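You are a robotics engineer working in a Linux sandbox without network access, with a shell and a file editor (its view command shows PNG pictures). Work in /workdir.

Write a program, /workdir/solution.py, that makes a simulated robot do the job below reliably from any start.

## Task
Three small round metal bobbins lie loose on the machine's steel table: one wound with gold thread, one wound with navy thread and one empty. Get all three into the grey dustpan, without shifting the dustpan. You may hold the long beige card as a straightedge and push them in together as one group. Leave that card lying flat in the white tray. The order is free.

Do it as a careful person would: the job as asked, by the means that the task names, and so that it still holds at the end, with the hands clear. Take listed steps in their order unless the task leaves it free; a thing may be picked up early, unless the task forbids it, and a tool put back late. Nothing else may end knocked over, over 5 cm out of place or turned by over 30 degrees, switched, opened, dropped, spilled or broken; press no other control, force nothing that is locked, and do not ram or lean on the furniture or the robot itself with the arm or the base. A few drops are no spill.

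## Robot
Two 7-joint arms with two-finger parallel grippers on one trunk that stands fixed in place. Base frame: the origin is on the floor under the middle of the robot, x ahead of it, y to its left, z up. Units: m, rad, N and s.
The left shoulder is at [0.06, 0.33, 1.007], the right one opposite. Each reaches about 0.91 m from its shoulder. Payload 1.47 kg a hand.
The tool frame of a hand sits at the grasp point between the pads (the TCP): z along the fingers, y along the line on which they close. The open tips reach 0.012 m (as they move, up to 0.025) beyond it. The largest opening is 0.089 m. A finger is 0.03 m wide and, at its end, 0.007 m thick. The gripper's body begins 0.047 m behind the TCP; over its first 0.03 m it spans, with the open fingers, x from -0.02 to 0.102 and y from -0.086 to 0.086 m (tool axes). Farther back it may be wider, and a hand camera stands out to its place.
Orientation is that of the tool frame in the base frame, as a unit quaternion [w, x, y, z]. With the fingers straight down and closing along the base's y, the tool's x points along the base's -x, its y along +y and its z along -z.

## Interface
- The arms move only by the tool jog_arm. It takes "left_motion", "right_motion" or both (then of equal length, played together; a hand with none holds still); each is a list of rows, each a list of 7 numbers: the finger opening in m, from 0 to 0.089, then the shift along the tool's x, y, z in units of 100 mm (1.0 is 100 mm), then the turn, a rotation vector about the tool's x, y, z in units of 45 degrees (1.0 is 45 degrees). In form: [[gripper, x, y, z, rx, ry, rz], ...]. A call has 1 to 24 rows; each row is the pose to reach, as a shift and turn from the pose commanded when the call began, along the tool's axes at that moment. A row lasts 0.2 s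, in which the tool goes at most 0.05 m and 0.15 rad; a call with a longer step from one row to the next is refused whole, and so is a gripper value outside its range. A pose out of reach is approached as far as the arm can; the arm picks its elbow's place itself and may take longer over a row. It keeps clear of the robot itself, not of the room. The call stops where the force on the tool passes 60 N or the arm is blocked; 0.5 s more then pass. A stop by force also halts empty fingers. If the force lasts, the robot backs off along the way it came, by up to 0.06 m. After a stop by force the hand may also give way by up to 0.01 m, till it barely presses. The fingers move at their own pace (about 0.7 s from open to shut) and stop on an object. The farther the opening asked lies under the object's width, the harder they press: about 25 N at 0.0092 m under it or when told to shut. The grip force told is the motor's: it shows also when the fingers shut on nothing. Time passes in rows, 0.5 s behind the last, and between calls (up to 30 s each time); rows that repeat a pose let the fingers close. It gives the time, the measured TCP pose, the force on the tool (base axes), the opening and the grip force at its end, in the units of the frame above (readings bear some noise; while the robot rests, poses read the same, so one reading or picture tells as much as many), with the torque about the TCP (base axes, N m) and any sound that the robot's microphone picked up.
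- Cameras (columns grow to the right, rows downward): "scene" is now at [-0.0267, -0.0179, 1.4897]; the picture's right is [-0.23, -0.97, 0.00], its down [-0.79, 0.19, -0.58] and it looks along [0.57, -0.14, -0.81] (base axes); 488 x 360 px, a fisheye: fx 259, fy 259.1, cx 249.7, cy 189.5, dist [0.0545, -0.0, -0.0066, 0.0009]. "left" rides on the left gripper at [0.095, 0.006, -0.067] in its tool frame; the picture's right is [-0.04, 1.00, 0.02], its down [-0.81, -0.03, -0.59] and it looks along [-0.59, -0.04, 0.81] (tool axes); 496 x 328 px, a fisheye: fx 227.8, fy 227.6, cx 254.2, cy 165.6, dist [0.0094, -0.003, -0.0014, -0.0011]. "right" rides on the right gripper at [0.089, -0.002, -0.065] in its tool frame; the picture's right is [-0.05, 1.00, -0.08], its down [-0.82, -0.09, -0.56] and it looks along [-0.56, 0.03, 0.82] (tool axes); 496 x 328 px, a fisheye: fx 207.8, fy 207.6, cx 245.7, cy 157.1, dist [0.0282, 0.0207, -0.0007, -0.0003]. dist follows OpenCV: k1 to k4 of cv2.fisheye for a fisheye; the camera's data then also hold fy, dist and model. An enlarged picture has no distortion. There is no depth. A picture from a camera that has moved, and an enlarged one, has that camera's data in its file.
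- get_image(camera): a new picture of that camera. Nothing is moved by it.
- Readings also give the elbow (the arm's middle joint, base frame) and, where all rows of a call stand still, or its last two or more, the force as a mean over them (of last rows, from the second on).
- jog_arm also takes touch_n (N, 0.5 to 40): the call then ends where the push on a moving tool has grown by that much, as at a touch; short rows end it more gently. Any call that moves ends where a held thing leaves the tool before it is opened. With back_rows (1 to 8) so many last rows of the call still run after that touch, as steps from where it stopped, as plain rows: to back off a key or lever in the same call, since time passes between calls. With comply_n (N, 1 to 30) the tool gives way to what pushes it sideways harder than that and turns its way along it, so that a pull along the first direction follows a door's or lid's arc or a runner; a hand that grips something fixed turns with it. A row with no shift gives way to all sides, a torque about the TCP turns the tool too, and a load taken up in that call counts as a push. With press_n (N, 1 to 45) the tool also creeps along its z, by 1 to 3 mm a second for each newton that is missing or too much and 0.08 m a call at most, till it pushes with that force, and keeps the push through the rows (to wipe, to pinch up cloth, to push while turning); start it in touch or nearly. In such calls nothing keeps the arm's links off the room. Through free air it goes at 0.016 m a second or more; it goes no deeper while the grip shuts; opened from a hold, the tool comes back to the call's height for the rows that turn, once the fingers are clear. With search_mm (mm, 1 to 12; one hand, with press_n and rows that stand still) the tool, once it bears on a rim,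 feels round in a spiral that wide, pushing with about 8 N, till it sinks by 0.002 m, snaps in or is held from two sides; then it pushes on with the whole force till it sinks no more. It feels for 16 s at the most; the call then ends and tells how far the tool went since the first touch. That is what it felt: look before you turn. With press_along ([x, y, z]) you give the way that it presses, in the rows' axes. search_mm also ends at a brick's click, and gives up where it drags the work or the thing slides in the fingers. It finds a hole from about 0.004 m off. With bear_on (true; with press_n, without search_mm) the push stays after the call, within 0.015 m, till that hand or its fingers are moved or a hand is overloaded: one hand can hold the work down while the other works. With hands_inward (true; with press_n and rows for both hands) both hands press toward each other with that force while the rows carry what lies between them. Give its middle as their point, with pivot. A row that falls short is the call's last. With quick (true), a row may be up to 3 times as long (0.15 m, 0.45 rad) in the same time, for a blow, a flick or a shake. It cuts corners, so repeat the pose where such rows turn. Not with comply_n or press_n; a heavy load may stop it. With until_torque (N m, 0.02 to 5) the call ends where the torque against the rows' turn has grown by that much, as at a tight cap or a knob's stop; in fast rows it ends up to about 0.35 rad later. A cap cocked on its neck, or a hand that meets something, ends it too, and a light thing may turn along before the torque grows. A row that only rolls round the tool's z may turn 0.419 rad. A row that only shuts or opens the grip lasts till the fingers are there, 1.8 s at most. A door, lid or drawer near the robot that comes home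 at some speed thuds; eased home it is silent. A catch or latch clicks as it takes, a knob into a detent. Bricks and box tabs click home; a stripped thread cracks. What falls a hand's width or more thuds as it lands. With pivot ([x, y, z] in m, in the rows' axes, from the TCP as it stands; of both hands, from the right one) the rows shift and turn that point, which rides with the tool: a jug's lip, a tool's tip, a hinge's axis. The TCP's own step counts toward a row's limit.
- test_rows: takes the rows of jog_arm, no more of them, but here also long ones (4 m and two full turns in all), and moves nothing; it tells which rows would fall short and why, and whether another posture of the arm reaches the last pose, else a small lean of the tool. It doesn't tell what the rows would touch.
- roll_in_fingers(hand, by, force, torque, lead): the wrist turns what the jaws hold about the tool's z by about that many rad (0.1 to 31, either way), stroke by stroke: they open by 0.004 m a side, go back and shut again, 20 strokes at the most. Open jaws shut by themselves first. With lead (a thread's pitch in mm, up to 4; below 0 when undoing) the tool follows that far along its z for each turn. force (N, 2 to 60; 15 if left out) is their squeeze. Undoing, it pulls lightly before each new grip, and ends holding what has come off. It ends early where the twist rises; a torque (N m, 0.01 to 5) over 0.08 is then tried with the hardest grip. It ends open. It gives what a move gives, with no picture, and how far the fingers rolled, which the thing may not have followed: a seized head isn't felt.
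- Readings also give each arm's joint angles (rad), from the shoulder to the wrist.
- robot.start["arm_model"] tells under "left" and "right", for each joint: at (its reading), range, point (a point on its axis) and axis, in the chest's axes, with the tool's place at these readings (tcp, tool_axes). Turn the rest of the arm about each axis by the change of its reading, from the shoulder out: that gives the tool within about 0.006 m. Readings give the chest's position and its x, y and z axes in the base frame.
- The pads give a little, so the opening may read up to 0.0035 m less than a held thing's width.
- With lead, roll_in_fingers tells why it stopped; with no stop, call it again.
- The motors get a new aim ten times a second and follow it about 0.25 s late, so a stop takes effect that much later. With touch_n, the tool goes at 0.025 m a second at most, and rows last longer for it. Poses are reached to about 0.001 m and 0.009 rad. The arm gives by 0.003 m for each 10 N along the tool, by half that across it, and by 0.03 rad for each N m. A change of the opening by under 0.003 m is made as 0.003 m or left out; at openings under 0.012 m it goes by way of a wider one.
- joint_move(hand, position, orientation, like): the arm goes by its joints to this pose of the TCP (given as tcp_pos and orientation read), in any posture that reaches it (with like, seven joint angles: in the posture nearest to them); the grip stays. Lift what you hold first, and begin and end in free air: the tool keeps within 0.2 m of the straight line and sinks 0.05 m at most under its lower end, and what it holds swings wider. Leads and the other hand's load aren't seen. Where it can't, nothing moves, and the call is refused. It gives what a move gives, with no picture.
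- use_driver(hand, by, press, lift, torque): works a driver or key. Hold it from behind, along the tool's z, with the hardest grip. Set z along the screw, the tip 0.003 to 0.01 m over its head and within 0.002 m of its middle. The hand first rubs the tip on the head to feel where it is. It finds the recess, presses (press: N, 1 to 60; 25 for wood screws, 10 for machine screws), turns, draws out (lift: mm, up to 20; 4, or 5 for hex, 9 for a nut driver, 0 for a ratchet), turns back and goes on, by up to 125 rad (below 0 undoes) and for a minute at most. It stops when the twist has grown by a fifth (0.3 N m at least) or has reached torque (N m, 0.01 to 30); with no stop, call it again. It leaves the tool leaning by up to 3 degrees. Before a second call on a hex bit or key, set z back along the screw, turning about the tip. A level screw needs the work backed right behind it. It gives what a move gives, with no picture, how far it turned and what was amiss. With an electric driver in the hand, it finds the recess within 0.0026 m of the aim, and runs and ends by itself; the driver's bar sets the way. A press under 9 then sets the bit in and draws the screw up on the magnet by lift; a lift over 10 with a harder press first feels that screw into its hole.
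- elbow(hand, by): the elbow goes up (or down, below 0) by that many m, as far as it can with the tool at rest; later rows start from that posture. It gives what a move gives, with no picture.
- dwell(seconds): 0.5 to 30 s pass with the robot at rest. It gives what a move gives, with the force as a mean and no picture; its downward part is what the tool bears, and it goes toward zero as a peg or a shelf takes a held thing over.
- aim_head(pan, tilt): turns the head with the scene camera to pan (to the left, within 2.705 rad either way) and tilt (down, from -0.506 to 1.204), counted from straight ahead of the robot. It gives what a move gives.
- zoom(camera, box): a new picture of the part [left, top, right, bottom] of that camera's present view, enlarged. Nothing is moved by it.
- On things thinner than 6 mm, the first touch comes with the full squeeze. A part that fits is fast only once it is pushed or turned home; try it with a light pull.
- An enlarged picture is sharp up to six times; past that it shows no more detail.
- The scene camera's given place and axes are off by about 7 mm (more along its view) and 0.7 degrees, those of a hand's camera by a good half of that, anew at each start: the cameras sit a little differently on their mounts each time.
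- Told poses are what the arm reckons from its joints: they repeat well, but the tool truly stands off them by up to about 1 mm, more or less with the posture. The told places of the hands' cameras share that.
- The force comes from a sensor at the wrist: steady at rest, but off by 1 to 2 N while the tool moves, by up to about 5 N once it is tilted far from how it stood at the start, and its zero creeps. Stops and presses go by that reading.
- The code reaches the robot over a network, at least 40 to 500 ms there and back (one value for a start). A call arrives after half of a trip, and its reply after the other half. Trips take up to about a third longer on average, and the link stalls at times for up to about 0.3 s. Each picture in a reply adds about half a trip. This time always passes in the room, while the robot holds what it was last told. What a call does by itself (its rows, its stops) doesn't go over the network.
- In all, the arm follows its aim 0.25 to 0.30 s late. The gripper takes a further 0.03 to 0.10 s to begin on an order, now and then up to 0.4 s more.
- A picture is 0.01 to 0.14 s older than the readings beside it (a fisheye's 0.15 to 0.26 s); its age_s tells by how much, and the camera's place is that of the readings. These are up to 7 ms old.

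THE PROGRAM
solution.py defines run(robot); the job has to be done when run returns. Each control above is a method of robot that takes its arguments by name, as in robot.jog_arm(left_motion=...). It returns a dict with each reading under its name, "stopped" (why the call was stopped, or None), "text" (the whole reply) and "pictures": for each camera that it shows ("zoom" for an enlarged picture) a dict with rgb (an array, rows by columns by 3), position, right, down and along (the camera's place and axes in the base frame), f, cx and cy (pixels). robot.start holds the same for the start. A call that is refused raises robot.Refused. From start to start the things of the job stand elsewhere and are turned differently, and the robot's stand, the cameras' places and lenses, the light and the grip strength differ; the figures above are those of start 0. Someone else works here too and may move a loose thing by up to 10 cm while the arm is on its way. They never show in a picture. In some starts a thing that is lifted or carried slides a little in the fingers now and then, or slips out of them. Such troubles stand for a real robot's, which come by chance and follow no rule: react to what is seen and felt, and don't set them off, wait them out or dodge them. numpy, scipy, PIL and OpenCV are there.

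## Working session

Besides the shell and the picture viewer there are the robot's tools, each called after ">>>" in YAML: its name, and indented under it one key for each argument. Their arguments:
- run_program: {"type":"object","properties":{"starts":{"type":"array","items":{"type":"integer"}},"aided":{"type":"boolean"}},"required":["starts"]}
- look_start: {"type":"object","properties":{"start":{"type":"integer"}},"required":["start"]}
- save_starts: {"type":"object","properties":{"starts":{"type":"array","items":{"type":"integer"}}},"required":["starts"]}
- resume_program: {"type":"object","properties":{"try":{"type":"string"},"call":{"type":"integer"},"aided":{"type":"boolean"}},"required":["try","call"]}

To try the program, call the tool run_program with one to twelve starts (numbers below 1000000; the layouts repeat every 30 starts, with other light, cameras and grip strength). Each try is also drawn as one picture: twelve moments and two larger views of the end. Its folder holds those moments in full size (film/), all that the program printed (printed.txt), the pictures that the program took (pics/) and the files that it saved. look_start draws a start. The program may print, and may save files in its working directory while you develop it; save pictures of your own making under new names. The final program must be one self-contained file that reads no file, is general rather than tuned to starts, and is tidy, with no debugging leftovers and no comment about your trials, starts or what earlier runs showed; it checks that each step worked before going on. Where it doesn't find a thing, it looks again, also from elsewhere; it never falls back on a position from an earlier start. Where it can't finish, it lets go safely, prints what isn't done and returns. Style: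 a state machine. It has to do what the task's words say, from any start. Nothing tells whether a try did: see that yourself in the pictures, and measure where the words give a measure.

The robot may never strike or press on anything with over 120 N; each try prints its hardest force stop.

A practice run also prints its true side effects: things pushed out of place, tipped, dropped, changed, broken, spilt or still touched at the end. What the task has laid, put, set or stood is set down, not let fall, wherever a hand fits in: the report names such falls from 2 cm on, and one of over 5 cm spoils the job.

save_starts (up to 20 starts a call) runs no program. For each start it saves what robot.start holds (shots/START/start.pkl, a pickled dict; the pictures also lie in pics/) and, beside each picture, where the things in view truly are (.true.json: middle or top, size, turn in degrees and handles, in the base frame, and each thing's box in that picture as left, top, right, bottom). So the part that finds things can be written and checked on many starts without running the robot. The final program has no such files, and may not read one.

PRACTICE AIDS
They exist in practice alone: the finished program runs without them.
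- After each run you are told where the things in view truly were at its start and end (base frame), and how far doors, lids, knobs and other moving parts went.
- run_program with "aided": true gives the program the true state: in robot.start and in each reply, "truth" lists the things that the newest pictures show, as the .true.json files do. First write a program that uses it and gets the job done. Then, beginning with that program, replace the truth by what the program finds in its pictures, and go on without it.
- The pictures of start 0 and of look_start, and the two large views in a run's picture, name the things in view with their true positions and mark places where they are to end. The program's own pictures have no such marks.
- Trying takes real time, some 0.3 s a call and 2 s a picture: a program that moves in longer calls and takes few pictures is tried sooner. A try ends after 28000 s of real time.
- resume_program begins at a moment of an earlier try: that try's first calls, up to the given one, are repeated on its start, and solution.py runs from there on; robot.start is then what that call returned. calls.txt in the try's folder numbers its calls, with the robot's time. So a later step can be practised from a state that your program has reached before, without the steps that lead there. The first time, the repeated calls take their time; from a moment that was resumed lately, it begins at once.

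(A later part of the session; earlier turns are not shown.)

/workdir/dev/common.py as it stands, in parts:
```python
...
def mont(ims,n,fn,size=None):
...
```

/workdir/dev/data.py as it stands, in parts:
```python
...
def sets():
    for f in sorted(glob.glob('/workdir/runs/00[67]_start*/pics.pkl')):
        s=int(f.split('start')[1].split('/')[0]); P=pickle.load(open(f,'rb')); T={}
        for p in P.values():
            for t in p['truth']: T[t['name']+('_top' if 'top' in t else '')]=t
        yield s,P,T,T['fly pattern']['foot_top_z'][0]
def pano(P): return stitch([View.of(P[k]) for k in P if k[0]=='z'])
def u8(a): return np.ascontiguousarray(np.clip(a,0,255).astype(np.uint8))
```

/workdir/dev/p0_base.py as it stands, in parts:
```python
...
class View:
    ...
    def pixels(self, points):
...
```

```bash
cd /workdir && ls -la . dev runs | head -120 && cat dev/p0_base.py
```

```text
.:
total 36
drwxr-xr-x  7 agent agent 4096 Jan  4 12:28 .
drwxr-xr-x 22 root  root  4096 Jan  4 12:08 ..
drwxr-xr-x  2 agent agent 4096 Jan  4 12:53 dev
drwxr-xr-x  2 agent agent 4096 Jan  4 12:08 pics
drwxr-xr-x 29 agent agent 4096 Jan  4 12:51 runs
drwxr-xr-x 32 agent agent 4096 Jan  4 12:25 shots
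-rw-r--r--  1 agent agent 6890 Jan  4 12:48 solution.py
drwxr-xr-x  3 agent agent 4096 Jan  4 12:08 start0

dev:
total 15440
drwxr-xr-x 2 agent agent    4096 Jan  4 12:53 .
drwxr-xr-x 7 agent agent    4096 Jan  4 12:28 ..
-rw-r--r-- 1 agent agent 2452867 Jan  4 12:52 a.png
-rw-r--r-- 1 agent agent  888078 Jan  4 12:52 b.png
-rw-r--r-- 1 agent agent    1718 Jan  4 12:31 common.py
-rw-r--r-- 1 agent agent     527 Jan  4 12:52 data.py
-rw-r--r-- 1 agent agent     709 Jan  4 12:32 k1.py
-rw-r--r-- 1 agent agent    1757 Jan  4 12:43 k2.py
-rw-r--r-- 1 agent agent    1378 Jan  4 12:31 kin.py
-rw-r--r-- 1 agent agent    2089 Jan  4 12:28 lib0.py
-rw-r--r-- 1 agent agent    1301 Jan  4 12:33 lib1.py
-rw-r--r-- 1 agent agent 2888788 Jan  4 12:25 m0.png
-rw-r--r-- 1 agent agent 2986149 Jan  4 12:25 m1.png
-rw-r--r-- 1 agent agent     584 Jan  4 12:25 m1.py
-rw-r--r-- 1 agent agent 2917904 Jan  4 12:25 m2.png
-rw-r--r-- 1 agent agent    5364 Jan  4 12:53 p0_base.py
-rw-r--r-- 1 agent agent   12016 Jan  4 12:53 p1_vision.py
-rw-r--r-- 1 agent agent 3593831 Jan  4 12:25 s0.png
-rw-r--r-- 1 agent agent    1928 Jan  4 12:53 t1.py
-rw-r--r-- 1 agent agent     296 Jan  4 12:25 tab.py

runs:
total 116
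drwxr-xr-x 29 agent agent 4096 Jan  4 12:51 .
drwxr-xr-x  7 agent agent 4096 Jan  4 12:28 ..
drwxr-xr-x  3 agent agent 4096 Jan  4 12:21 002_start1
drwxr-xr-x  4 agent agent 4096 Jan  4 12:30 004_start0
drwxr-xr-x  4 agent agent 4096 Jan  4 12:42 005_start0
drwxr-xr-x  4 agent agent 4096 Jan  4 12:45 006_start30
drwxr-xr-x  4 agent agent 4096 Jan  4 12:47 006_start31
drwxr-xr-x  4 agent agent 4096 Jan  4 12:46 006_start32
drwxr-xr-x  4 agent agent 4096 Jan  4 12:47 006_start33
drwxr-xr-x  4 agent agent 4096 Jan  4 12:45 006_start34
drwxr-xr-x  4 agent agent 4096 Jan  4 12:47 006_start35
drwxr-xr-x  4 agent agent 4096 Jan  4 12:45 006_start36
drwxr-xr-x  4 agent agent 4096 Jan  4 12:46 006_start37
drwxr-xr-x  4 agent agent 4096 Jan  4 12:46 006_start38
drwxr-xr-x  4 agent agent 4096 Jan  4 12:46 006_start39
drwxr-xr-x  4 agent agent 4096 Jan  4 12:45 006_start40
drwxr-xr-x  4 agent agent 4096 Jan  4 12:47 006_start41
drwxr-xr-x  4 agent agent 4096 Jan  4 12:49 007_start42
drwxr-xr-x  4 agent agent 4096 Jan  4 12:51 007_start43
drwxr-xr-x  4 agent agent 4096 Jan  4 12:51 007_start44
drwxr-xr-x  4 agent agent 4096 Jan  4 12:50 007_start46
drwxr-xr-x  4 agent agent 4096 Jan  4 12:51 007_start47
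drwxr-xr-x  4 agent agent 4096 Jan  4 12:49 007_start48
drwxr-xr-x  4 agent agent 4096 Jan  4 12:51 007_start49
drwxr-xr-x  4 agent agent 4096 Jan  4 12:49 007_start50
drwxr-xr-x  4 agent agent 4096 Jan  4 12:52 007_start51
drwxr-xr-x  4 agent agent 4096 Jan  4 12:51 007_start53
drwxr-xr-x  4 agent agent 4096 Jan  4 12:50 007_start54
drwxr-xr-x  4 agent agent 4096 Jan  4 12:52 007_start57
from dataclasses import dataclass, field, replace

import cv2
import numpy as np
from scipy import ndimage
from scipy.optimize import least_squares, minimize
from scipy.spatial.transform import Rotation

UP = np.array([0.0, 0.0, 1.0])


# ---------------------------------------------------------------- geometry

def rot_y(angle):
    c, s = np.cos(angle), np.sin(angle)
    return np.array([[c, 0, s], [0, 1, 0], [-s, 0, c]])


def rot_z(angle):
    c, s = np.cos(angle), np.sin(angle)
    return np.array([[c, -s, 0], [s, c, 0], [0, 0, 1]])


def wrap(angle, period=2 * np.pi):
    return (angle + period / 2) % period - period / 2


def heading(vector):
    return float(np.arctan2(vector[1], vector[0]))


def distance(a, b):
    return np.linalg.norm(np.asarray(a)[..., :2] - np.asarray(b)[..., :2], axis=-1)


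def at_height(xy, z):
    xy = np.asarray(xy, float)[..., :2]
    return np.concatenate([xy, np.broadcast_to(z, xy.shape[:-1])[..., None]], -1)


def circle(count):
    angles = np.arange(count) * 2 * np.pi / count
    return np.stack([np.cos(angles), np.sin(angles)], -1)


def grid(xs, ys):
    return np.stack(np.meshgrid(xs, ys, indexing="ij"), -1)


@dataclass
class Thing:
    """A frame on the table, with a footprint of the given size round its origin."""
    xy: np.ndarray
    yaw: float = 0.0
    size: tuple = (0.0, 0.0)

    def world(self, local):
        return np.asarray(local, float)[..., :2] @ rot_z(self.yaw)[:2, :2].T + self.xy

    def local(self, world):
        return (np.asarray(world, float)[..., :2] - self.xy) @ rot_z(self.yaw)[:2, :2]

    def gap(self, world):
        """Distance from the footprint, negative inside it."""
        beyond = np.abs(self.local(world)) - np.asarray(self.size) / 2
        return np.linalg.norm(np.maximum(beyond, 0), axis=-1) + np.minimum(beyond.max(-1), 0)

    def outline(self, margin=0.0):
        square = circle(32) / np.abs(circle(32)).max(-1, keepdims=True)
        return self.world(square * (np.asarray(self.size) / 2 + margin))


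# ---------------------------------------------------------------- pictures

@dataclass
class View:
    """A picture with its camera; axes holds the picture's right, down and along as rows."""
    rgb: np.ndarray
    position: np.ndarray
    axes: np.ndarray
    focal: np.ndarray
    centre: np.ndarray
    fisheye: np.ndarray = None

    @classmethod
    def of(cls, picture):
        return cls(np.asarray(picture["rgb"], np.float32), np.array(picture["position"], float),
                   np.array([picture[k] for k in ("right", "down", "along")], float),
                   np.array([picture["f"], picture.get("fy", picture["f"])], float),
                   np.array([picture["cx"], picture["cy"]], float),
                   picture["dist"] if picture.get("model") == "fisheye" else None)

    def pixels(self, points):
        cam = (np.asarray(points) - self.position) @ self.axes.T
        if self.fisheye is None:
            scale = 1 / np.maximum(cam[..., 2:], 1e-4)
        else:
            radius = np.maximum(np.linalg.norm(cam[..., :2], axis=-1, keepdims=True), 1e-9)
            angle = np.minimum(np.arctan2(radius, cam[..., 2:]), 1.5)
            scale = angle * np.polyval([*self.fisheye[::-1], 1], angle ** 2) / radius
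        return cam[..., :2] * scale * self.focal + self.centre

    def points(self, uv, z):
        """Where the rays through pixels of an undistorted picture meet the level z."""
        rays = at_height((np.asarray(uv, float) - self.centre) / self.focal, 1.0) @ self.axes
        return self.position + rays * (z - self.position[2]) / np.minimum(rays[..., 2:], -1e-3)

    def shows(self, points, border=2):
        uv = self.pixels(points)
        return ((uv >= border) & (uv <= np.array(self.rgb.shape[1::-1]) - 1 - border)).all(-1)

    def sample(self, image, points):
        """Values of an image of this view at an array (rows, columns, 3) of points."""
        uv = self.pixels(points).astype(np.float32)
        return cv2.remap(image, uv, None, cv2.INTER_LINEAR, borderMode=cv2.BORDER_REPLICATE)

    def tone(self, blur=0.0):
        """Logarithmic brightness, so that contrasts don't depend on the exposure."""
        grey = self.rgb.mean(-1)
        return np.log((cv2.GaussianBlur(grey, (0, 0), blur) if blur else grey) + 12)

    def box_round(self, points):
        uv = np.clip(self.pixels(points), 0, self.rgb.shape[1::-1])
        return [int(v) for v in (*uv.min(0), *uv.max(0))]


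def stitch(tiles):
    """Blends enlargements taken by one resting camera into one wide picture."""
    focal, half = 950.0, np.array([1000, 280])
    rays = (grid(np.arange(2 * half[1]), np.arange(2 * half[0]))[..., ::-1] - half) / focal
    total = np.zeros((*rays.shape[:2], 3), np.float32)
    weights = np.full((*rays.shape[:2], 1), 1e-6, np.float32)
    for tile in tiles:
        uv = (rays * tile.focal + tile.centre).astype(np.float32)
        rgb = cv2.remap(tile.rgb, uv, None, cv2.INTER_CUBIC, borderMode=cv2.BORDER_REPLICATE)
        inset = np.minimum(uv, np.array(tile.rgb.shape[1::-1], np.float32) - 1 - uv).min(-1, keepdims=True)
        weight = np.where(inset > 1, inset, 1 / (2 - np.minimum(inset, 1)))
        total += weight * rgb
        weights += weight
    return View(np.maximum(total / weights, 0), tiles[0].position, tiles[0].axes, np.array([focal, focal]), half)
```

```bash
cd /workdir && cat dev/p1_vision.py
```

```text
from p0_base import *
#CUT

# ---------------------------------------------------------------- finding things

BOBBIN_RADIUS, BOBBIN_HEIGHT = 0.0127, 0.011
CARD_THICKNESS = 0.003
TRAY_SIZE, TRAY_HEIGHT, TRAY_FLOOR, TRAY_WALL = np.array([0.211, 0.249]), 0.038, 0.0035, 0.0058
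PAN_SIZE, PAN_HEIGHT, PAN_FLOOR = (0.216, 0.245), 0.05, 0.005
PAN_BED = Thing(np.array([-0.026, 0.0]), 0.0, (0.143, 0.202))
PAN_HANDLE, PAN_HANDLE_HEIGHT = Thing(np.array([-0.168, 0.0]), 0.0, (0.135, 0.03)), 0.064


class Wireframe:
    """Points on a thing's edges, each with the direction in which the picture should get darker."""

    def __init__(self, edges):
        """edges: (start, end, signed); darker to the right of start -> end, or either way if not signed."""
        share = np.linspace(0.04, 0.96, 16)[:, None]
        self.edges = [(np.array(a, float), np.array(b, float), signed) for a, b, signed in edges]
        self.points = np.vstack([a + share * (b - a) for a, b, _ in self.edges])
        normals = np.repeat([np.cross(b - a, UP) for a, b, _ in self.edges], len(share), 0)
        self.normals = normals / np.linalg.norm(normals, axis=1, keepdims=True)
        self.signed = np.repeat([signed for _, _, signed in self.edges], len(share))

    def match(self, view, image, table, poses, reach):
        """How well, up to 1, the image shows the edges for each pose (x, y, yaw, x scale, y scale)."""
        x, y, yaw, sx, sy = np.atleast_2d(poses).T[..., None]
        sides = []
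        for offset in (-reach * self.normals, reach * self.normals):
            a, b = sx * self.points[:, 0] + offset[:, 0], sy * self.points[:, 1] + offset[:, 1]
            xy = np.stack([x + a * np.cos(yaw) - b * np.sin(yaw), y + a * np.sin(yaw) + b * np.cos(yaw)], -1)
            sides.append(view.sample(image, at_height(xy, table + self.points[:, 2])))
        step = np.where(self.signed, sides[0] - sides[1], np.abs(sides[0] - sides[1]))
        return (step / (np.abs(step) + 0.12)).mean(-1)

    def guesses(self, view, table, lines, anchors):
        """Poses that lay one of the anchor edges along one of the picture's straight lines."""
        poses = []
        for start, end, _ in (self.edges[k] for k in anchors):
            length = distance(start, end)
            for a, b in view.points(lines, table + start[2])[..., :2]:
                spare = length - distance(a, b)
                if not -0.03 < spare < length - 0.07 or not 0.25 < a[0] < 0.95:
                    continue
                for way in ((b - a) / distance(a, b), (a - b) / distance(a, b)):
                    yaw = heading(way) - heading(end - start)
                    origin = (a + b) / 2 - (rot_z(yaw) @ (start + end) / 2)[:2]
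                    slides = np.arange(-abs(spare) / 2 - 0.005, abs(spare) / 2 + 0.006, 0.005)
                    poses += [[*(origin + slide * way), yaw, 1, 1] for slide in slides]
        return np.array(poses[:30000]).reshape(-1, 5)

    def refine(self, view, image, table, pose, scalings=(), reaches=(0.005, 0.0025, 0.0012)):
        """The best pose near the given one, and its match; scalings are the ways its size may change."""
        moves = np.vstack([np.diag([1, 1, 8, 0, 0])[:3], *[[0, 0, 0, *s] for s in scalings]])
        pose = np.array(pose, float)
        for reach in reaches:
            fit = minimize(lambda k: -self.match(view, image, table, pose + k @ moves * reach, reach)[0],
                           np.zeros(len(moves)), method="Nelder-Mead",
                           options={"initial_simplex": np.eye(len(moves) + 1, len(moves)), "xatol": 0.08,
                                    "fatol": 1e-3, "maxfev": 250})
            pose = pose + fit.x @ moves * reach
        return pose, -fit.fun


def rectangle(size, z, signed=True):
    corners = at_height(np.array([[1, -1], [1, 1], [-1, 1], [-1, -1]]) * np.asarray(size) / 2, z)
    return [(corners[k], corners[(k + 1) % 4], signed) for k in range(4)]


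TRAY_FRAME = Wireframe(rectangle(TRAY_SIZE, TRAY_HEIGHT))
PAN_FRAME = Wireframe([
    ((0.066, -0.115, 0.005), (0.066, 0.115, 0.005), True),      # the floor meets the dark lip
    ((0.108, 0.118, 0.0), (0.108, -0.118, 0.0), True),          # the lip meets the table
    ((-0.105, 0.12, 0.048), (-0.105, -0.12, 0.048), False),     # back wall
    ((-0.055, 0.122, 0.048), (0.098, 0.122, 0.007), False),     # side walls
    ((-0.055, -0.122, 0.048), (0.098, -0.122, 0.007), False)])


def straight_lines(view):
    tone = view.tone(0.8)
    found = cv2.createLineSegmentDetector().detect(np.clip((tone - 3.0) * 95, 0, 255).astype(np.uint8))[0]
    lines = np.zeros((0, 2, 2)) if found is None else found.reshape(-1, 2, 2)
    return lines[distance(lines[:, 0], lines[:, 1]) > 40]


def patch(view, image, thing, xs, ys, z):
    return view.sample(image, at_height(thing.world(grid(np.linspace(*xs, 9), np.linspace(*ys, 9))), z))


def search(view, table, lines, frame, anchors, scalings, merit):
    """The place in the whole view where the frame's match plus merit(thing) is highest, and that sum."""
    tone = view.tone(0.8)
    poses = frame.guesses(view, table, lines, anchors)
    if not len(poses):
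        return None, 0.0
    poses = poses[np.argsort(-frame.match(view, tone, table, poses, 0.005))]
    results = []
    while len(poses) and len(results) < 6:
        pose, match = frame.refine(view, tone, table, poses[0], scalings)
        results.append((pose, match + merit(Thing(pose[:2], pose[2]), tone)))
        poses = poses[(distance(poses, poses[0]) > 0.012) | (np.abs(wrap(poses[:, 2] - poses[0, 2], np.pi)) > 0.3)]
    return max(results, key=lambda result: result[1])


def find_pan(view, table, lines):
    """The dustpan, its x toward the mouth: an even light floor behind an even dark lip."""
    def merit(pan, tone):
        floor = patch(view, tone, pan, (-0.04, 0.055), (-0.08, 0.08), table + PAN_FLOOR)
        lip = patch(view, tone, pan, (0.073, 0.1), (-0.1, 0.1), table + 0.003)
        contrast = np.percentile(floor, 25) - np.percentile(lip, 85)
        return min(contrast, 0.3) - max(contrast - 1.0, 0.0)

    pose, score = search(view, table, lines, PAN_FRAME, [0], (), merit)
    if DEBUG: print('pan', round(score,2), end=' ')
    return Thing(pose[:2], wrap(pose[2]), PAN_SIZE) if score > 0.65 else None


def find_tray(view, table, lines):
    """The tray, its y along its length: a light rim round a light floor."""
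    typical = np.median(view.tone()[::8, ::8])

    def merit(tray, tone):
        floor = patch(view, tone, tray, (-0.09, 0.09), (-0.11, 0.11), table + TRAY_HEIGHT)
        return min(np.percentile(floor, 15) - typical, 0.2)

    pose, score = search(view, table, lines, TRAY_FRAME, [0, 1], [(8, 8)], merit)
    if DEBUG: print('tray', round(score,2), end=' ')
    if score < 0.4 or abs(pose[3] - 1) > 0.12:
        return None
    return Thing(pose[:2], wrap(pose[2], np.pi), TRAY_SIZE * pose[3])


def refit_tray(view, table, tray, scalings=()):
    """The tray as a close view shows it near its known place, or None."""
    tone = view.tone(0.8)
    shifts = grid(*[np.arange(-0.024, 0.025, 0.003)] * 2).reshape(-1, 2)
    poses = np.array([[*(tray.xy + shift), tray.yaw, *(tray.size / TRAY_SIZE)] for shift in shifts])
    start = poses[np.argmax(TRAY_FRAME.match(view, tone, table, poses, 0.004))]
    pose, match = TRAY_FRAME.refine(view, tone, table, start, scalings, (0.004, 0.002, 0.001))
    if DEBUG: print('refit', round(match,2), end=' ')
    return Thing(pose[:2], pose[2], TRAY_SIZE * pose[3]) if match > 0.2 else None


def find_edge(view, table):
    """The table's front edge as a frame on it whose x points inward: the farthest of the long lines there."""
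    xs, ys = np.arange(0.28, 0.64, 0.001), np.arange(-0.6, 0.35, 0.008)
    tone, slopes = view.tone(0.7), np.arange(-0.3, 0.3, 0.0025)
    image = view.sample(tone, at_height(grid(np.arange(0.08, 0.84, 0.001), ys), table))
    step = np.roll(image, -2, 0) - np.roll(image, 2, 0)
    step = step / (np.abs(step) + 0.06)
    rows = np.rint((xs[None, :, None] - 0.08 - slopes[:, None, None] * ys) / 0.001).astype(int)
    support = step[rows, np.arange(len(ys))].mean(-1)
    best = np.argmax((support ** 2).sum(1))
    support = support[best]
    strongest = np.argmax(np.abs(support))
    if DEBUG: print('edge', [(int(k-strongest),round(float(support[k]),2)) for k in range(1,len(xs)-1) if abs(support[k])>0.15 and abs(support[k])==np.abs(support[max(k-4,0):k+5]).max()], end=' ')
    peaks = np.flatnonzero((support == ndimage.maximum_filter1d(support, 9)) & (support > 0.2))
    peaks = peaks[np.abs(peaks - strongest) < 60]
    return Thing(np.array([xs[peaks.max()], 0.0]), float(np.arctan(slopes[best]))) if len(peaks) else None


def find_card(view, z, region):
    """The card lying on the level z within the region, its y along its length, or None."""
    cell = 0.0015
    places = region.world(grid(*[np.arange(-s / 2, s / 2, cell) for s in region.size]))
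    points = at_height(places, z + CARD_THICKNESS / 2)
    shown = view.shows(points)
    if not shown.any():
        return None
    logs = np.log(cv2.GaussianBlur(view.rgb, (0, 0), 0.8) + 12)
    colours = np.dstack([logs[..., 0] - logs[..., 1], logs[..., 1] - logs[..., 2], 0.15 * logs.mean(-1)])
    seen = view.sample(colours, points)
    grey = np.median(seen[shown & (seen[..., 2] >= np.percentile(seen[shown][:, 2], 30))], 0)
    tint = seen - grey
    beige = np.clip(np.minimum(2 * tint[..., 0], tint[..., 1]), 0, 0.25) * shown
    seed = np.unravel_index(np.argmax(cv2.blur(beige, (35, 35))), beige.shape)
    own = np.median(seen[distance(places, places[seed]) < 0.02], 0)
    contrast = np.linalg.norm((own - grey)[:2])
    likeness = 1 - np.minimum(np.linalg.norm(colours - own, axis=-1) / max(contrast, 0.06), 1)
    mask = ndimage.binary_fill_holes(ndimage.binary_closing((view.sample(likeness, points) > 0.5) & shown))
    mask = cv2.morphologyEx(mask.astype(np.uint8), cv2.MORPH_OPEN, cv2.getStructuringElement(cv2.MORPH_ELLIPSE, (17, 17)))
    labels = ndimage.label(mask)[0]
    if not labels[seed]:
        return None
    inside = places[labels == labels[seed]]
    middle, (a, b), degrees = cv2.minAreaRect((inside * 1000).astype(np.float32))
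    pose = [*np.array(middle) / 1000, np.radians(degrees + 90 * (a > b)), min(a, b) / 1000, max(a, b) / 1000]
    pose, match = CARD_FRAME.refine(view, 0.15 * likeness, z, pose, [(1, 0), (0, 1)], (0.002, 0.001))
    filled = len(inside) * cell ** 2 / (pose[3] * pose[4])
    if DEBUG: print('card', np.round([contrast,match,filled],2), end=' ')
    if 0.05 < pose[3] < 0.082 and 0.17 < pose[4] < 0.235 and filled > 0.85:
        return Thing(pose[:2], wrap(pose[2], np.pi), pose[3:])
    return None


CARD_FRAME = Wireframe(rectangle((1, 1), CARD_THICKNESS / 2))


def find_bobbins(view, z, region):
    """Bobbins standing on the level z, the clearest first, as (score, xy): a dark hole in an even disc."""
    cell = 0.001
    places = region.world(grid(*[np.arange(-s / 2, s / 2, cell) for s in region.size]))
    tone, top = view.tone(0.5), z + BOBBIN_HEIGHT
    image = view.sample(tone, at_height(places, top))
    hollow = cv2.GaussianBlur(image, (0, 0), 4) - cv2.GaussianBlur(image, (0, 0), 1.5)
    spots = places[(hollow == cv2.dilate(hollow, np.ones((9, 9)))) & (hollow > 0.06)]
    radii = np.array([0.0006, 0.0014, 0.0052, 0.007, 0.009])
    near = grid(*[np.linspace(-0.004, 0.004, 17)] * 2)
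    found = []
    for spot in spots[view.shows(at_height(spots, top), 10)]:
        rings = view.sample(tone, at_height(spot + radii[:, None, None] * circle(16), top))
        hole, disc = rings[:2].mean(), rings[2:]
        score = (np.median(disc) - hole) / (0.025 + disc.std())
        if score > 3:
            weight = np.maximum((np.median(disc) + hole) / 2 - view.sample(tone, at_height(spot + near, top)), 1e-9)
            found.append((float(score), spot + (weight[..., None] * near).sum((0, 1)) / weight.sum()))
    return sorted(found, key=lambda item: -item[0])
#CUT
DEBUG=False
```

```bash
cd /workdir && cat dev/t1.py dev/data.py dev/common.py dev/kin.py dev/k2.py
```

```text
from data import *
import p1_vision as V, time, sys
from p1_vision import *
V.DEBUG=True
np.set_printoptions(precision=2,suppress=True,linewidth=200)
mm=lambda a: np.round(np.asarray(a)*1000).astype(int)
what=sys.argv[1]
for s,P,T,z in sets():
    v=pano(P); print(s,end=' '); t0=time.time()
    B=np.array([T[k]['centre'][:2] for k in T if 'bobbin' in k])
    reg=Thing(np.array([0.6,-0.05]),0,(0.52,1.1))
    if what=='pt':
        L=straight_lines(v); p=find_pan(v,z,L); t=T['dustpan_top']
        print(p and (mm(p.world(PAN_BED.xy)-t['top'][:2]),round(np.degrees(p.yaw)-t['yaw'])),end=' ')
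        p=find_tray(v,z,L); t=T['issue tray']
        f=lambda p:p and f"{mm(p.xy-t['centre'][:2])} {wrap(np.degrees(p.yaw)-t['yaw'],180):.1f} {mm(p.size-t['size'][:2])}"
        print(f(p),end=' ')
        if p: print(f(refit_tray(View.of(P['tray']),z,p,[(8,8)])),end=' ')
    if what=='e':
        e=find_edge(v,z); print(e and (round(e.xy[0],3).item(),round(np.degrees(e.yaw),1).item()),end=' ')
    if what=='c':
        t=T['fly pattern']; f=lambda p:p and f"{mm(p.xy-t['centre'][:2])} {wrap(np.degrees(p.yaw)-t['yaw'],180):.1f} {mm(p.size-t['size'][:2])}"
        print(f(find_card(v,z,reg)),end=' '); print(f(find_card(View.of(P['card']),z,Thing(np.array(t['centre'][:2]),0,(.3,.3)))),end=' ')
    if what=='b':
        for vv,r in [(v,reg)]+[(View.of(P[f'b{i}']),Thing(np.array(T[n]['centre'][:2]),0,(.16,.16))) for i,n in enumerate(('empty bobbin','full navy bobbin','full gold bobbin'))]:
            F=find_bobbins(vv,z,r)
            if vv is v: print([round(sc,1) for sc,xy in F if distance(B,xy).min()<0.03],'FP',[(round(sc,1),*mm(xy).tolist()) for sc,xy in F if distance(B,xy).min()>=0.03][:2],end=' | ')
            else: print([(round(sc),*mm(xy-r.xy).tolist()) for sc,xy in F if distance(r.xy,xy)<0.02],*[('FP',round(sc,1)) for sc,xy in F if distance(B,xy).min()>=0.02],end=' ')
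    print(f'{time.time()-t0:.1f}s')
from common import *
from p0_base import *
import glob
def sets():
    for f in sorted(glob.glob('/workdir/runs/00[67]_start*/pics.pkl')):
        s=int(f.split('start')[1].split('/')[0]); P=pickle.load(open(f,'rb')); T={}
        for p in P.values():
            for t in p['truth']: T[t['name']+('_top' if 'top' in t else '')]=t
        yield s,P,T,T['fly pattern']['foot_top_z'][0]
def pano(P): return stitch([View.of(P[k]) for k in P if k[0]=='z'])
def u8(a): return np.ascontiguousarray(np.clip(a,0,255).astype(np.uint8))
import pickle, json, numpy as np
def load(s):
    d=pickle.load(open(f'/workdir/shots/{s}/start.pkl','rb'))
    T={}
    for c in ('scene','right','left'):
        for t in json.load(open(f'/workdir/shots/{s}/pics/000_{c}.true.json'))['things']:
            k=t['name']+('_top' if 'top' in t else '')
            T.setdefault(k,t)
    return d,T
import cv2
def project(p, P):
    P=np.asarray(P,float)
    R=np.array([p['right'],p['down'],p['along']],float)
    c=(P-np.asarray(p['position']))@R.T
    fy=p.get('fy',p['f'])
    if p.get('model')=='fisheye':
        r=np.hypot(c[...,0],c[...,1]); th=np.arctan2(r,c[...,2]); k=p['dist']
        td=th*(1+k[0]*th**2+k[1]*th**4+k[2]*th**6+k[3]*th**8)
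        s=td/np.maximum(r,1e-9)
        s=np.where(th<1.5,s,1e6)
    else:
        s=np.where(c[...,2]>1e-6,1/np.maximum(c[...,2],1e-6),1e6)
    return np.stack([p['cx']+p['f']*c[...,0]*s,p['cy']+fy*c[...,1]*s],-1)
def ortho(p,z,x0=0.3,x1=0.95,y0=-0.75,y1=0.65,res=0.002):
    xs=np.arange(x1,x0,-res); ys=np.arange(y1,y0,-res)
    X,Y=np.meshgrid(xs,ys,indexing='ij')
    uv=project(p,np.stack([X,Y,np.full_like(X,z)],-1)).astype(np.float32)
    return cv2.remap(np.ascontiguousarray(p['rgb']),uv[...,0],uv[...,1],cv2.INTER_CUBIC)
def save(n,im): cv2.imwrite(n,im[...,::-1] if im.ndim==3 else im)
def mont(ims,n,fn,size=None):
    H=max(i.shape[0] for i in ims); W=max(i.shape[1] for i in ims)
    rows=(len(ims)+n-1)//n
    o=np.zeros((H*rows,W*n,3),np.uint8)
    for k,i in enumerate(ims):
        if i.ndim==2: i=np.dstack([i]*3)
        o[k//n*H:k//n*H+i.shape[0],k%n*W:k%n*W+i.shape[1]]=i
    if size: o=cv2.resize(o,None,fx=size,fy=size,interpolation=cv2.INTER_AREA if size<1 else cv2.INTER_CUBIC)
    save(fn,o)
import numpy as np
from scipy.spatial.transform import Rotation as Rot
class Kin:
    def __init__(s,start,h):
        m=start['arm_model'][h]; C=np.array(start['chest axes']).T; c=np.array(start['chest position'])
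        s.at=np.array(m['at']); s.rng=np.array(m['range']); s.pt=np.array(m['point'])@C.T+c
        s.ax=np.array(m['axis'])@C.T; s.ax/=np.linalg.norm(s.ax,axis=1)[:,None]
        s.tcp=C@m['tcp']+c; s.R=C@np.array(m['tool_axes']).T
    def fk(s,q):
        R=np.eye(3); t=np.zeros(3); P=[];A=[]
        Rs=Rot.from_rotvec(s.ax*(q-s.at)[:,None]).as_matrix()
        for i in range(7):
            P.append(R@s.pt[i]+t); A.append(R@s.ax[i])
            t=t+R@(s.pt[i]-Rs[i]@s.pt[i]); R=R@Rs[i]
        return R@s.tcp+t,R@s.R,np.array(P),np.array(A)
    def ik(s,p,R,q0,pull=0.0,it=60,margin=0.1):
        q=np.array(q0,float)
        for k in range(it):
            t,M,P,A=s.fk(q)
            e=np.r_[p-t,0.3*Rot.from_matrix(R@M.T).as_rotvec()]
            if np.linalg.norm(e)<3e-4 and (k>15 or not pull): return q
            J=np.vstack([np.cross(A,t-P).T,0.3*A.T])
            Ji=J.T@np.linalg.inv(J@J.T+1e-4*np.eye(6))
            dq=Ji@e
            if k<15 and pull:
                g=np.zeros(7); g[2]=(q0[2]-q[2])*pull; dq+=g-Ji@(J@g)
            q=np.clip(q+dq*min(1,0.4/max(abs(dq).max(),1e-9)),s.rng[:,0]+margin,s.rng[:,1]-margin)
        return None
from common import *; from kin import *; from lib0 import *
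np.set_printoptions(precision=2,suppress=True,linewidth=200)
d,T=load(0); K=Kin(d,'left'); KR=Kin(d,'right')
def follow(K,q,p,R):
    p0,R0=K.fk(q)[:2]; w=Rot.from_matrix(R0.T@R).as_rotvec(); n=int(max(np.linalg.norm(p-p0)/0.01,np.linalg.norm(w)/0.04))+1
    Q=[q]
    for i in range(1,n+1):
        q=K.ik(p0+(p-p0)*i/n,R0@Rot.from_rotvec(w*i/n).as_matrix(),q,margin=0.02)
        if q is None: return None,np.array(Q)
        Q.append(q)
    return q,np.array(Q)
def side(yaw,pitch,sg=-1):
    return Rz(yaw)@Ry(pitch)@np.array([[0,0,1],[sg,0,0],[0,sg,0]],float)
if __name__=='__main__':
  for KK,a,b in ((K,[1.187, 0.476, 0.199, 2.094, -1.318, 1.831, -2.105],[0.822, 0.056, 0.12, 1.925, -0.761, 1.208, -2.916]),(K,[1.122, 0.058, 0.246, 2.018, -0.977, 1.613, -2.529],[1.251, 0.548, 0.227, 2.023, -1.262, 1.901, -2.075]),(KR,[3.061, -0.798, -1.792, 0.614, -0.621, 2.351, -2.339],[2.939, -0.972, -1.796, 1.33, -0.941, 1.531, -2.096])):
    a=np.array(a);b=np.array(b); print(follow(KK,a,*KK.fk(b)[:2])[0],b)
  for s in range(30):
    d,T=load(s); t=T['issue tray_top']; z=t['top'][2]
    ty=np.radians((t['yaw']+50)%180-50)
    g=np.array([t['top'][0]-0.13,t['top'][1]-0.27,z]); g[0]=max(g[0],0.36)
    q=K.ik(g,side(0.5,0),[1.2,0.4,0,2.1,-1.3,1.8,1.05],pull=.7)
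    q1,_=follow(K,q,g+[0.09,0,0.11],side(0.5,0.87))
    R=side(ty,0.87); p=np.array(t['top'])+Rz(ty)@[0.07,0.04,0]-R[:,2]*0.07
    q2,Q=follow(K,q1,np.r_[p[:2],z+0.11],R)
    q3=q4=None
    if q2 is not None:
        q3,_=follow(K,q2,p,R)
        if q3 is not None: q4,_=follow(K,q3,p+[0,0,-0.01],side(ty,1.15))
    print(s,round(np.degrees(ty)),q,q2 if q2 is not None else ('FAIL',Q[-1]),q3,q4,abs(np.diff(Q,axis=0)).max().round(2))
```

```bash
cd /workdir && cat solution.py
```

```text
import numpy as np, pickle, time
from scipy.spatial.transform import Rotation as Rot
DOWN=np.diag([-1.,1.,-1.])
def Rz(a): return Rot.from_rotvec([0,0,a]).as_matrix()
def Ry(a): return Rot.from_rotvec([0,a,0]).as_matrix()
def Rx(a): return Rot.from_rotvec([a,0,0]).as_matrix()
class B:
    def __init__(s,robot):
        s.r=robot; s.last=dict(robot.start); s.open={h:min(0.089,robot.start[h+'_opening']) for h in('left','right')}; s.pics={}
    def call(s,name,**k):
        t=time.time(); r=getattr(s.r,name)(**k); s.last.update(r)
        if r.get('stopped'): print('  STOP',name,r['stopped'])
        return r
    def pose(s,h):
        q=s.last[h+'_orientation']; return np.array(s.last[h+'_tcp_pos']),Rot.from_quat([q[1],q[2],q[3],q[0]]).as_matrix()
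    def rows(s,h,p,R,o,step,turn):
        p0,R0=s.pose(h)
        d=R0.T@(np.asarray(p)-p0); w=Rot.from_matrix(R0.T@R).as_rotvec()
        n=int(max(1,np.ceil(np.linalg.norm(d)/step),np.ceil(np.linalg.norm(w)/turn)))
        return [[o,*(d*10*i/n),*(w/(np.pi/4)*i/n)] for i in range(1,n+1)]
    def move(s,h,p=None,R=None,o=None,step=0.04,turn=0.13,**k):
        if o is not None: s.open[h]=o
        p0,R0=s.pose(h)
        p=p0 if p is None else p; R=R0 if R is None else R
        while True:
            rows=s.rows(h,p,R,s.open[h],step,turn)
            r=s.call('jog_arm',**{h+'_motion':[[float(v) for v in x] for x in rows[:24]]},**k)
            if len(rows)<=24 or r['stopped']: return r
    def pic(s,name,cam,box=None):
        r=s.call('get_image',camera=cam) if box is None else s.call('zoom',camera=cam,box=box)
        p=dict(r['pictures'][cam if box is None else 'zoom']); p['truth']=r.get('truth')
        if cam!='scene': p['tool']=s.pose(cam)
        s.pics[name]=p; pickle.dump(s.pics,open('pics.pkl','wb')); return r
    def show(s,h,tag=''):
        print(tag,{k[len(h)+1:]:v for k,v in s.last.items() if k.startswith(h) and 'elbow' not in k},s.last['time_s'])
def truth(r):
    return {t['name']+('_top' if 'top' in t else ''):t for t in (r['truth']['things'] if isinstance(r['truth'],dict) else r['truth'])}
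import numpy as np
from scipy.spatial.transform import Rotation as Rot
class Kin:
    def __init__(s,start,h):
        m=start['arm_model'][h]; C=np.array(start['chest axes']).T; c=np.array(start['chest position'])
        s.at=np.array(m['at']); s.rng=np.array(m['range']); s.pt=np.array(m['point'])@C.T+c
        s.ax=np.array(m['axis'])@C.T; s.ax/=np.linalg.norm(s.ax,axis=1)[:,None]
        s.tcp=C@m['tcp']+c; s.R=C@np.array(m['tool_axes']).T
    def fk(s,q):
        R=np.eye(3); t=np.zeros(3); P=[];A=[]
        Rs=Rot.from_rotvec(s.ax*(q-s.at)[:,None]).as_matrix()
        for i in range(7):
            P.append(R@s.pt[i]+t); A.append(R@s.ax[i])
            t=t+R@(s.pt[i]-Rs[i]@s.pt[i]); R=R@Rs[i]
        return R@s.tcp+t,R@s.R,np.array(P),np.array(A)
    def ik(s,p,R,q0,pull=0.0,it=60,margin=0.1):
        q=np.array(q0,float)
        for k in range(it):
            t,M,P,A=s.fk(q)
            e=np.r_[p-t,0.3*Rot.from_matrix(R@M.T).as_rotvec()]
            if np.linalg.norm(e)<3e-4 and (k>15 or not pull): return q
            J=np.vstack([np.cross(A,t-P).T,0.3*A.T])
            Ji=J.T@np.linalg.inv(J@J.T+1e-4*np.eye(6))
            dq=Ji@e
            if k<15 and pull:
                g=np.zeros(7); g[2]=(q0[2]-q[2])*pull; dq+=g-Ji@(J@g)
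            q=np.clip(q+dq*min(1,0.4/max(abs(dq).max(),1e-9)),s.rng[:,0]+margin,s.rng[:,1]-margin)
        return None
def seed(h,p,R):
    sg=1 if h=='right' else -1
    az=np.arctan2(p[1]+0.33*sg,p[0]-0.06); yaw=np.arctan2(-R[1,0],-R[0,0])
    j7=(sg*(az-yaw))%(2*np.pi)-np.pi
    return np.array([sg*az,0.4,0,1.5,0,1.3,j7])
def goto(b,K,h,p,R,q0=None):
    p=np.array(p,float); q=K[h].ik(p,R,seed(h,p,R) if q0 is None else q0,pull=0.7)
    if q is None: print('no ik',h,p); return None
    x,y,z,w=Rot.from_matrix(R).as_quat()
    try: return b.call('joint_move',hand=h,position=p.tolist(),orientation=[float(w),float(x),float(y),float(z)],like=q.tolist())
    except b.r.Refused as e: print('refused',h,p,e)
def proj(p,P):
    R=np.array([p['right'],p['down'],p['along']],float)
    c=(np.asarray(P,float)-p['position'])@R.T
    r=np.hypot(c[...,0],c[...,1]); th=np.arctan2(r,c[...,2]); k=p['dist']
    s=th*(1+k[0]*th**2+k[1]*th**4+k[2]*th**6+k[3]*th**8)/np.maximum(r,1e-9)
    return np.stack([p['cx']+p['f']*c[...,0]*s,p['cy']+p['fy']*c[...,1]*s],-1)
def boxof(p,P):
    uv=proj(p,P); H,W=p['rgb'].shape[:2]
    return [int(max(0,uv[:,0].min())),int(max(0,uv[:,1].min())),int(min(W,uv[:,0].max())),int(min(H,uv[:,1].max()))]
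def rect(x0,x1,y0,y1,z): return np.array([[x,y,z] for x in (x0,x1) for y in (y0,(y0+y1)/2,y1)])
def side(yaw,pitch):
    return Rz(yaw)@Ry(pitch)@np.array([[0,0,1],[1,0,0],[0,1,0]],float)
def run(robot):
    b=B(robot); T=truth(robot.start); z=T['fly pattern']['foot_top_z'][0]
    K={h:Kin(robot.start,h) for h in ('left','right')}
    M={}
    for h in K:
        p,R=b.pose(h); c=robot.start['pictures'][h]
        M[h]=(R.T@(c['position']-p),R.T@np.array([c['right'],c['down'],c['along']]).T)
    def hz(n,h,P):
        p,R=b.pose(h); c=dict(robot.start['pictures'][h]); c['position']=p+R@M[h][0]; c['right'],c['down'],c['along']=(R@M[h][1]).T
        T.update(truth(b.pic(n,h,boxof(c,P))))
    def ring(c,r,zz): return np.array([[c[0]+r*np.cos(a),c[1]+r*np.sin(a),zz] for a in np.arange(12)*np.pi/6])
    goto(b,K,'right',[0.28,-0.58,1.2],Rz(-2.0)@DOWN)
    goto(b,K,'left',[0.26,0.60,1.2],Rz(2.1)@DOWN)
    b.call('aim_head',pan=-0.05,tilt=0.79); b.pic('scene','scene'); o=b.pics['scene']
    for i,c in enumerate((-0.645,-0.215,0.215,0.645)):
        P=[o['position']+o['along']+o['right']*(c+dx)+o['down']*dy for dx,dy in ((.25,0),(-.25,0),(0,.25),(0,-.25))]
        T.update(truth(b.pic(f'z{i}','scene',boxof(o,P))))
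    h='right'; sh=np.array([0.06,-0.33])
    for i,n in enumerate(('empty bobbin','full navy bobbin','full gold bobbin')):
        c=np.array(T[n]['centre']); d=c[:2]-sh; az=np.arctan2(d[1],d[0])
        for lean in (0,0.15,0.3,0.42,0.55):
            R=Rz(az)@Ry(-lean)@Rz(-0.35-0.5*i*(lean<0.2))@DOWN; p=c+[0,0,0.02]-0.1*R[:,2]
            q=K[h].ik(p,R,seed(h,p,R),pull=.7)
            if q is not None and q[3]>0.75: break
        goto(b,K,h,p,R); hz(f'b{i}',h,ring(c,0.07,z))
    goto(b,K,'right',[0.28,-0.58,1.2],Rz(-2.0)@DOWN)
    h='left'; sh=np.array([0.06,0.33]); c=np.array(T['fly pattern']['centre']); d=c[:2]-sh; az=np.arctan2(d[1],d[0])
    for lean in (0,0.15,0.3,0.42,0.55):
        R=Rz(az)@Ry(-lean)@Rz(1.0+(c[0]*1000)%3)@DOWN; p=c-0.17*R[:,2]
        q=K[h].ik(p,R,seed(h,p,R),pull=.7)
        if q is not None and q[3]>0.75: break
    goto(b,K,h,p,R); hz('card',h,ring(c,0.13,z))
    t=T['issue tray_top']; c=np.array(t['top']); yaw=np.radians((t['yaw']-50)%180+50)
    R=Rz(yaw)@Ry(0.2)@DOWN; p=c-0.22*R[:,2]
    goto(b,K,h,p,R); hz('tray',h,ring(c,0.16,z+0.04))
```

```bash
cd /workdir/dev && cat > v1.py <<'E'
from data import *
from p1_vision import *
A=[];Bb=[]
for i,(s,P,T,z) in enumerate(sets()):
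    if i%3: continue
    v=pano(P); t=T['issue tray']; c=v.pixels(np.array(t['centre'])).astype(int)
    im=np.pad(u8(v.rgb),((250,250),(250,250),(0,0)))
    A.append(im[c[1]+250-200:c[1]+250+200,c[0]:c[0]+496]); Bb.append(P['tray']['rgb'])
mont(A[:4]+Bb[:4]+A[4:]+Bb[4:],4,'a.png',0.9)
E
python3 v1.py
```

```text
(no output)
```

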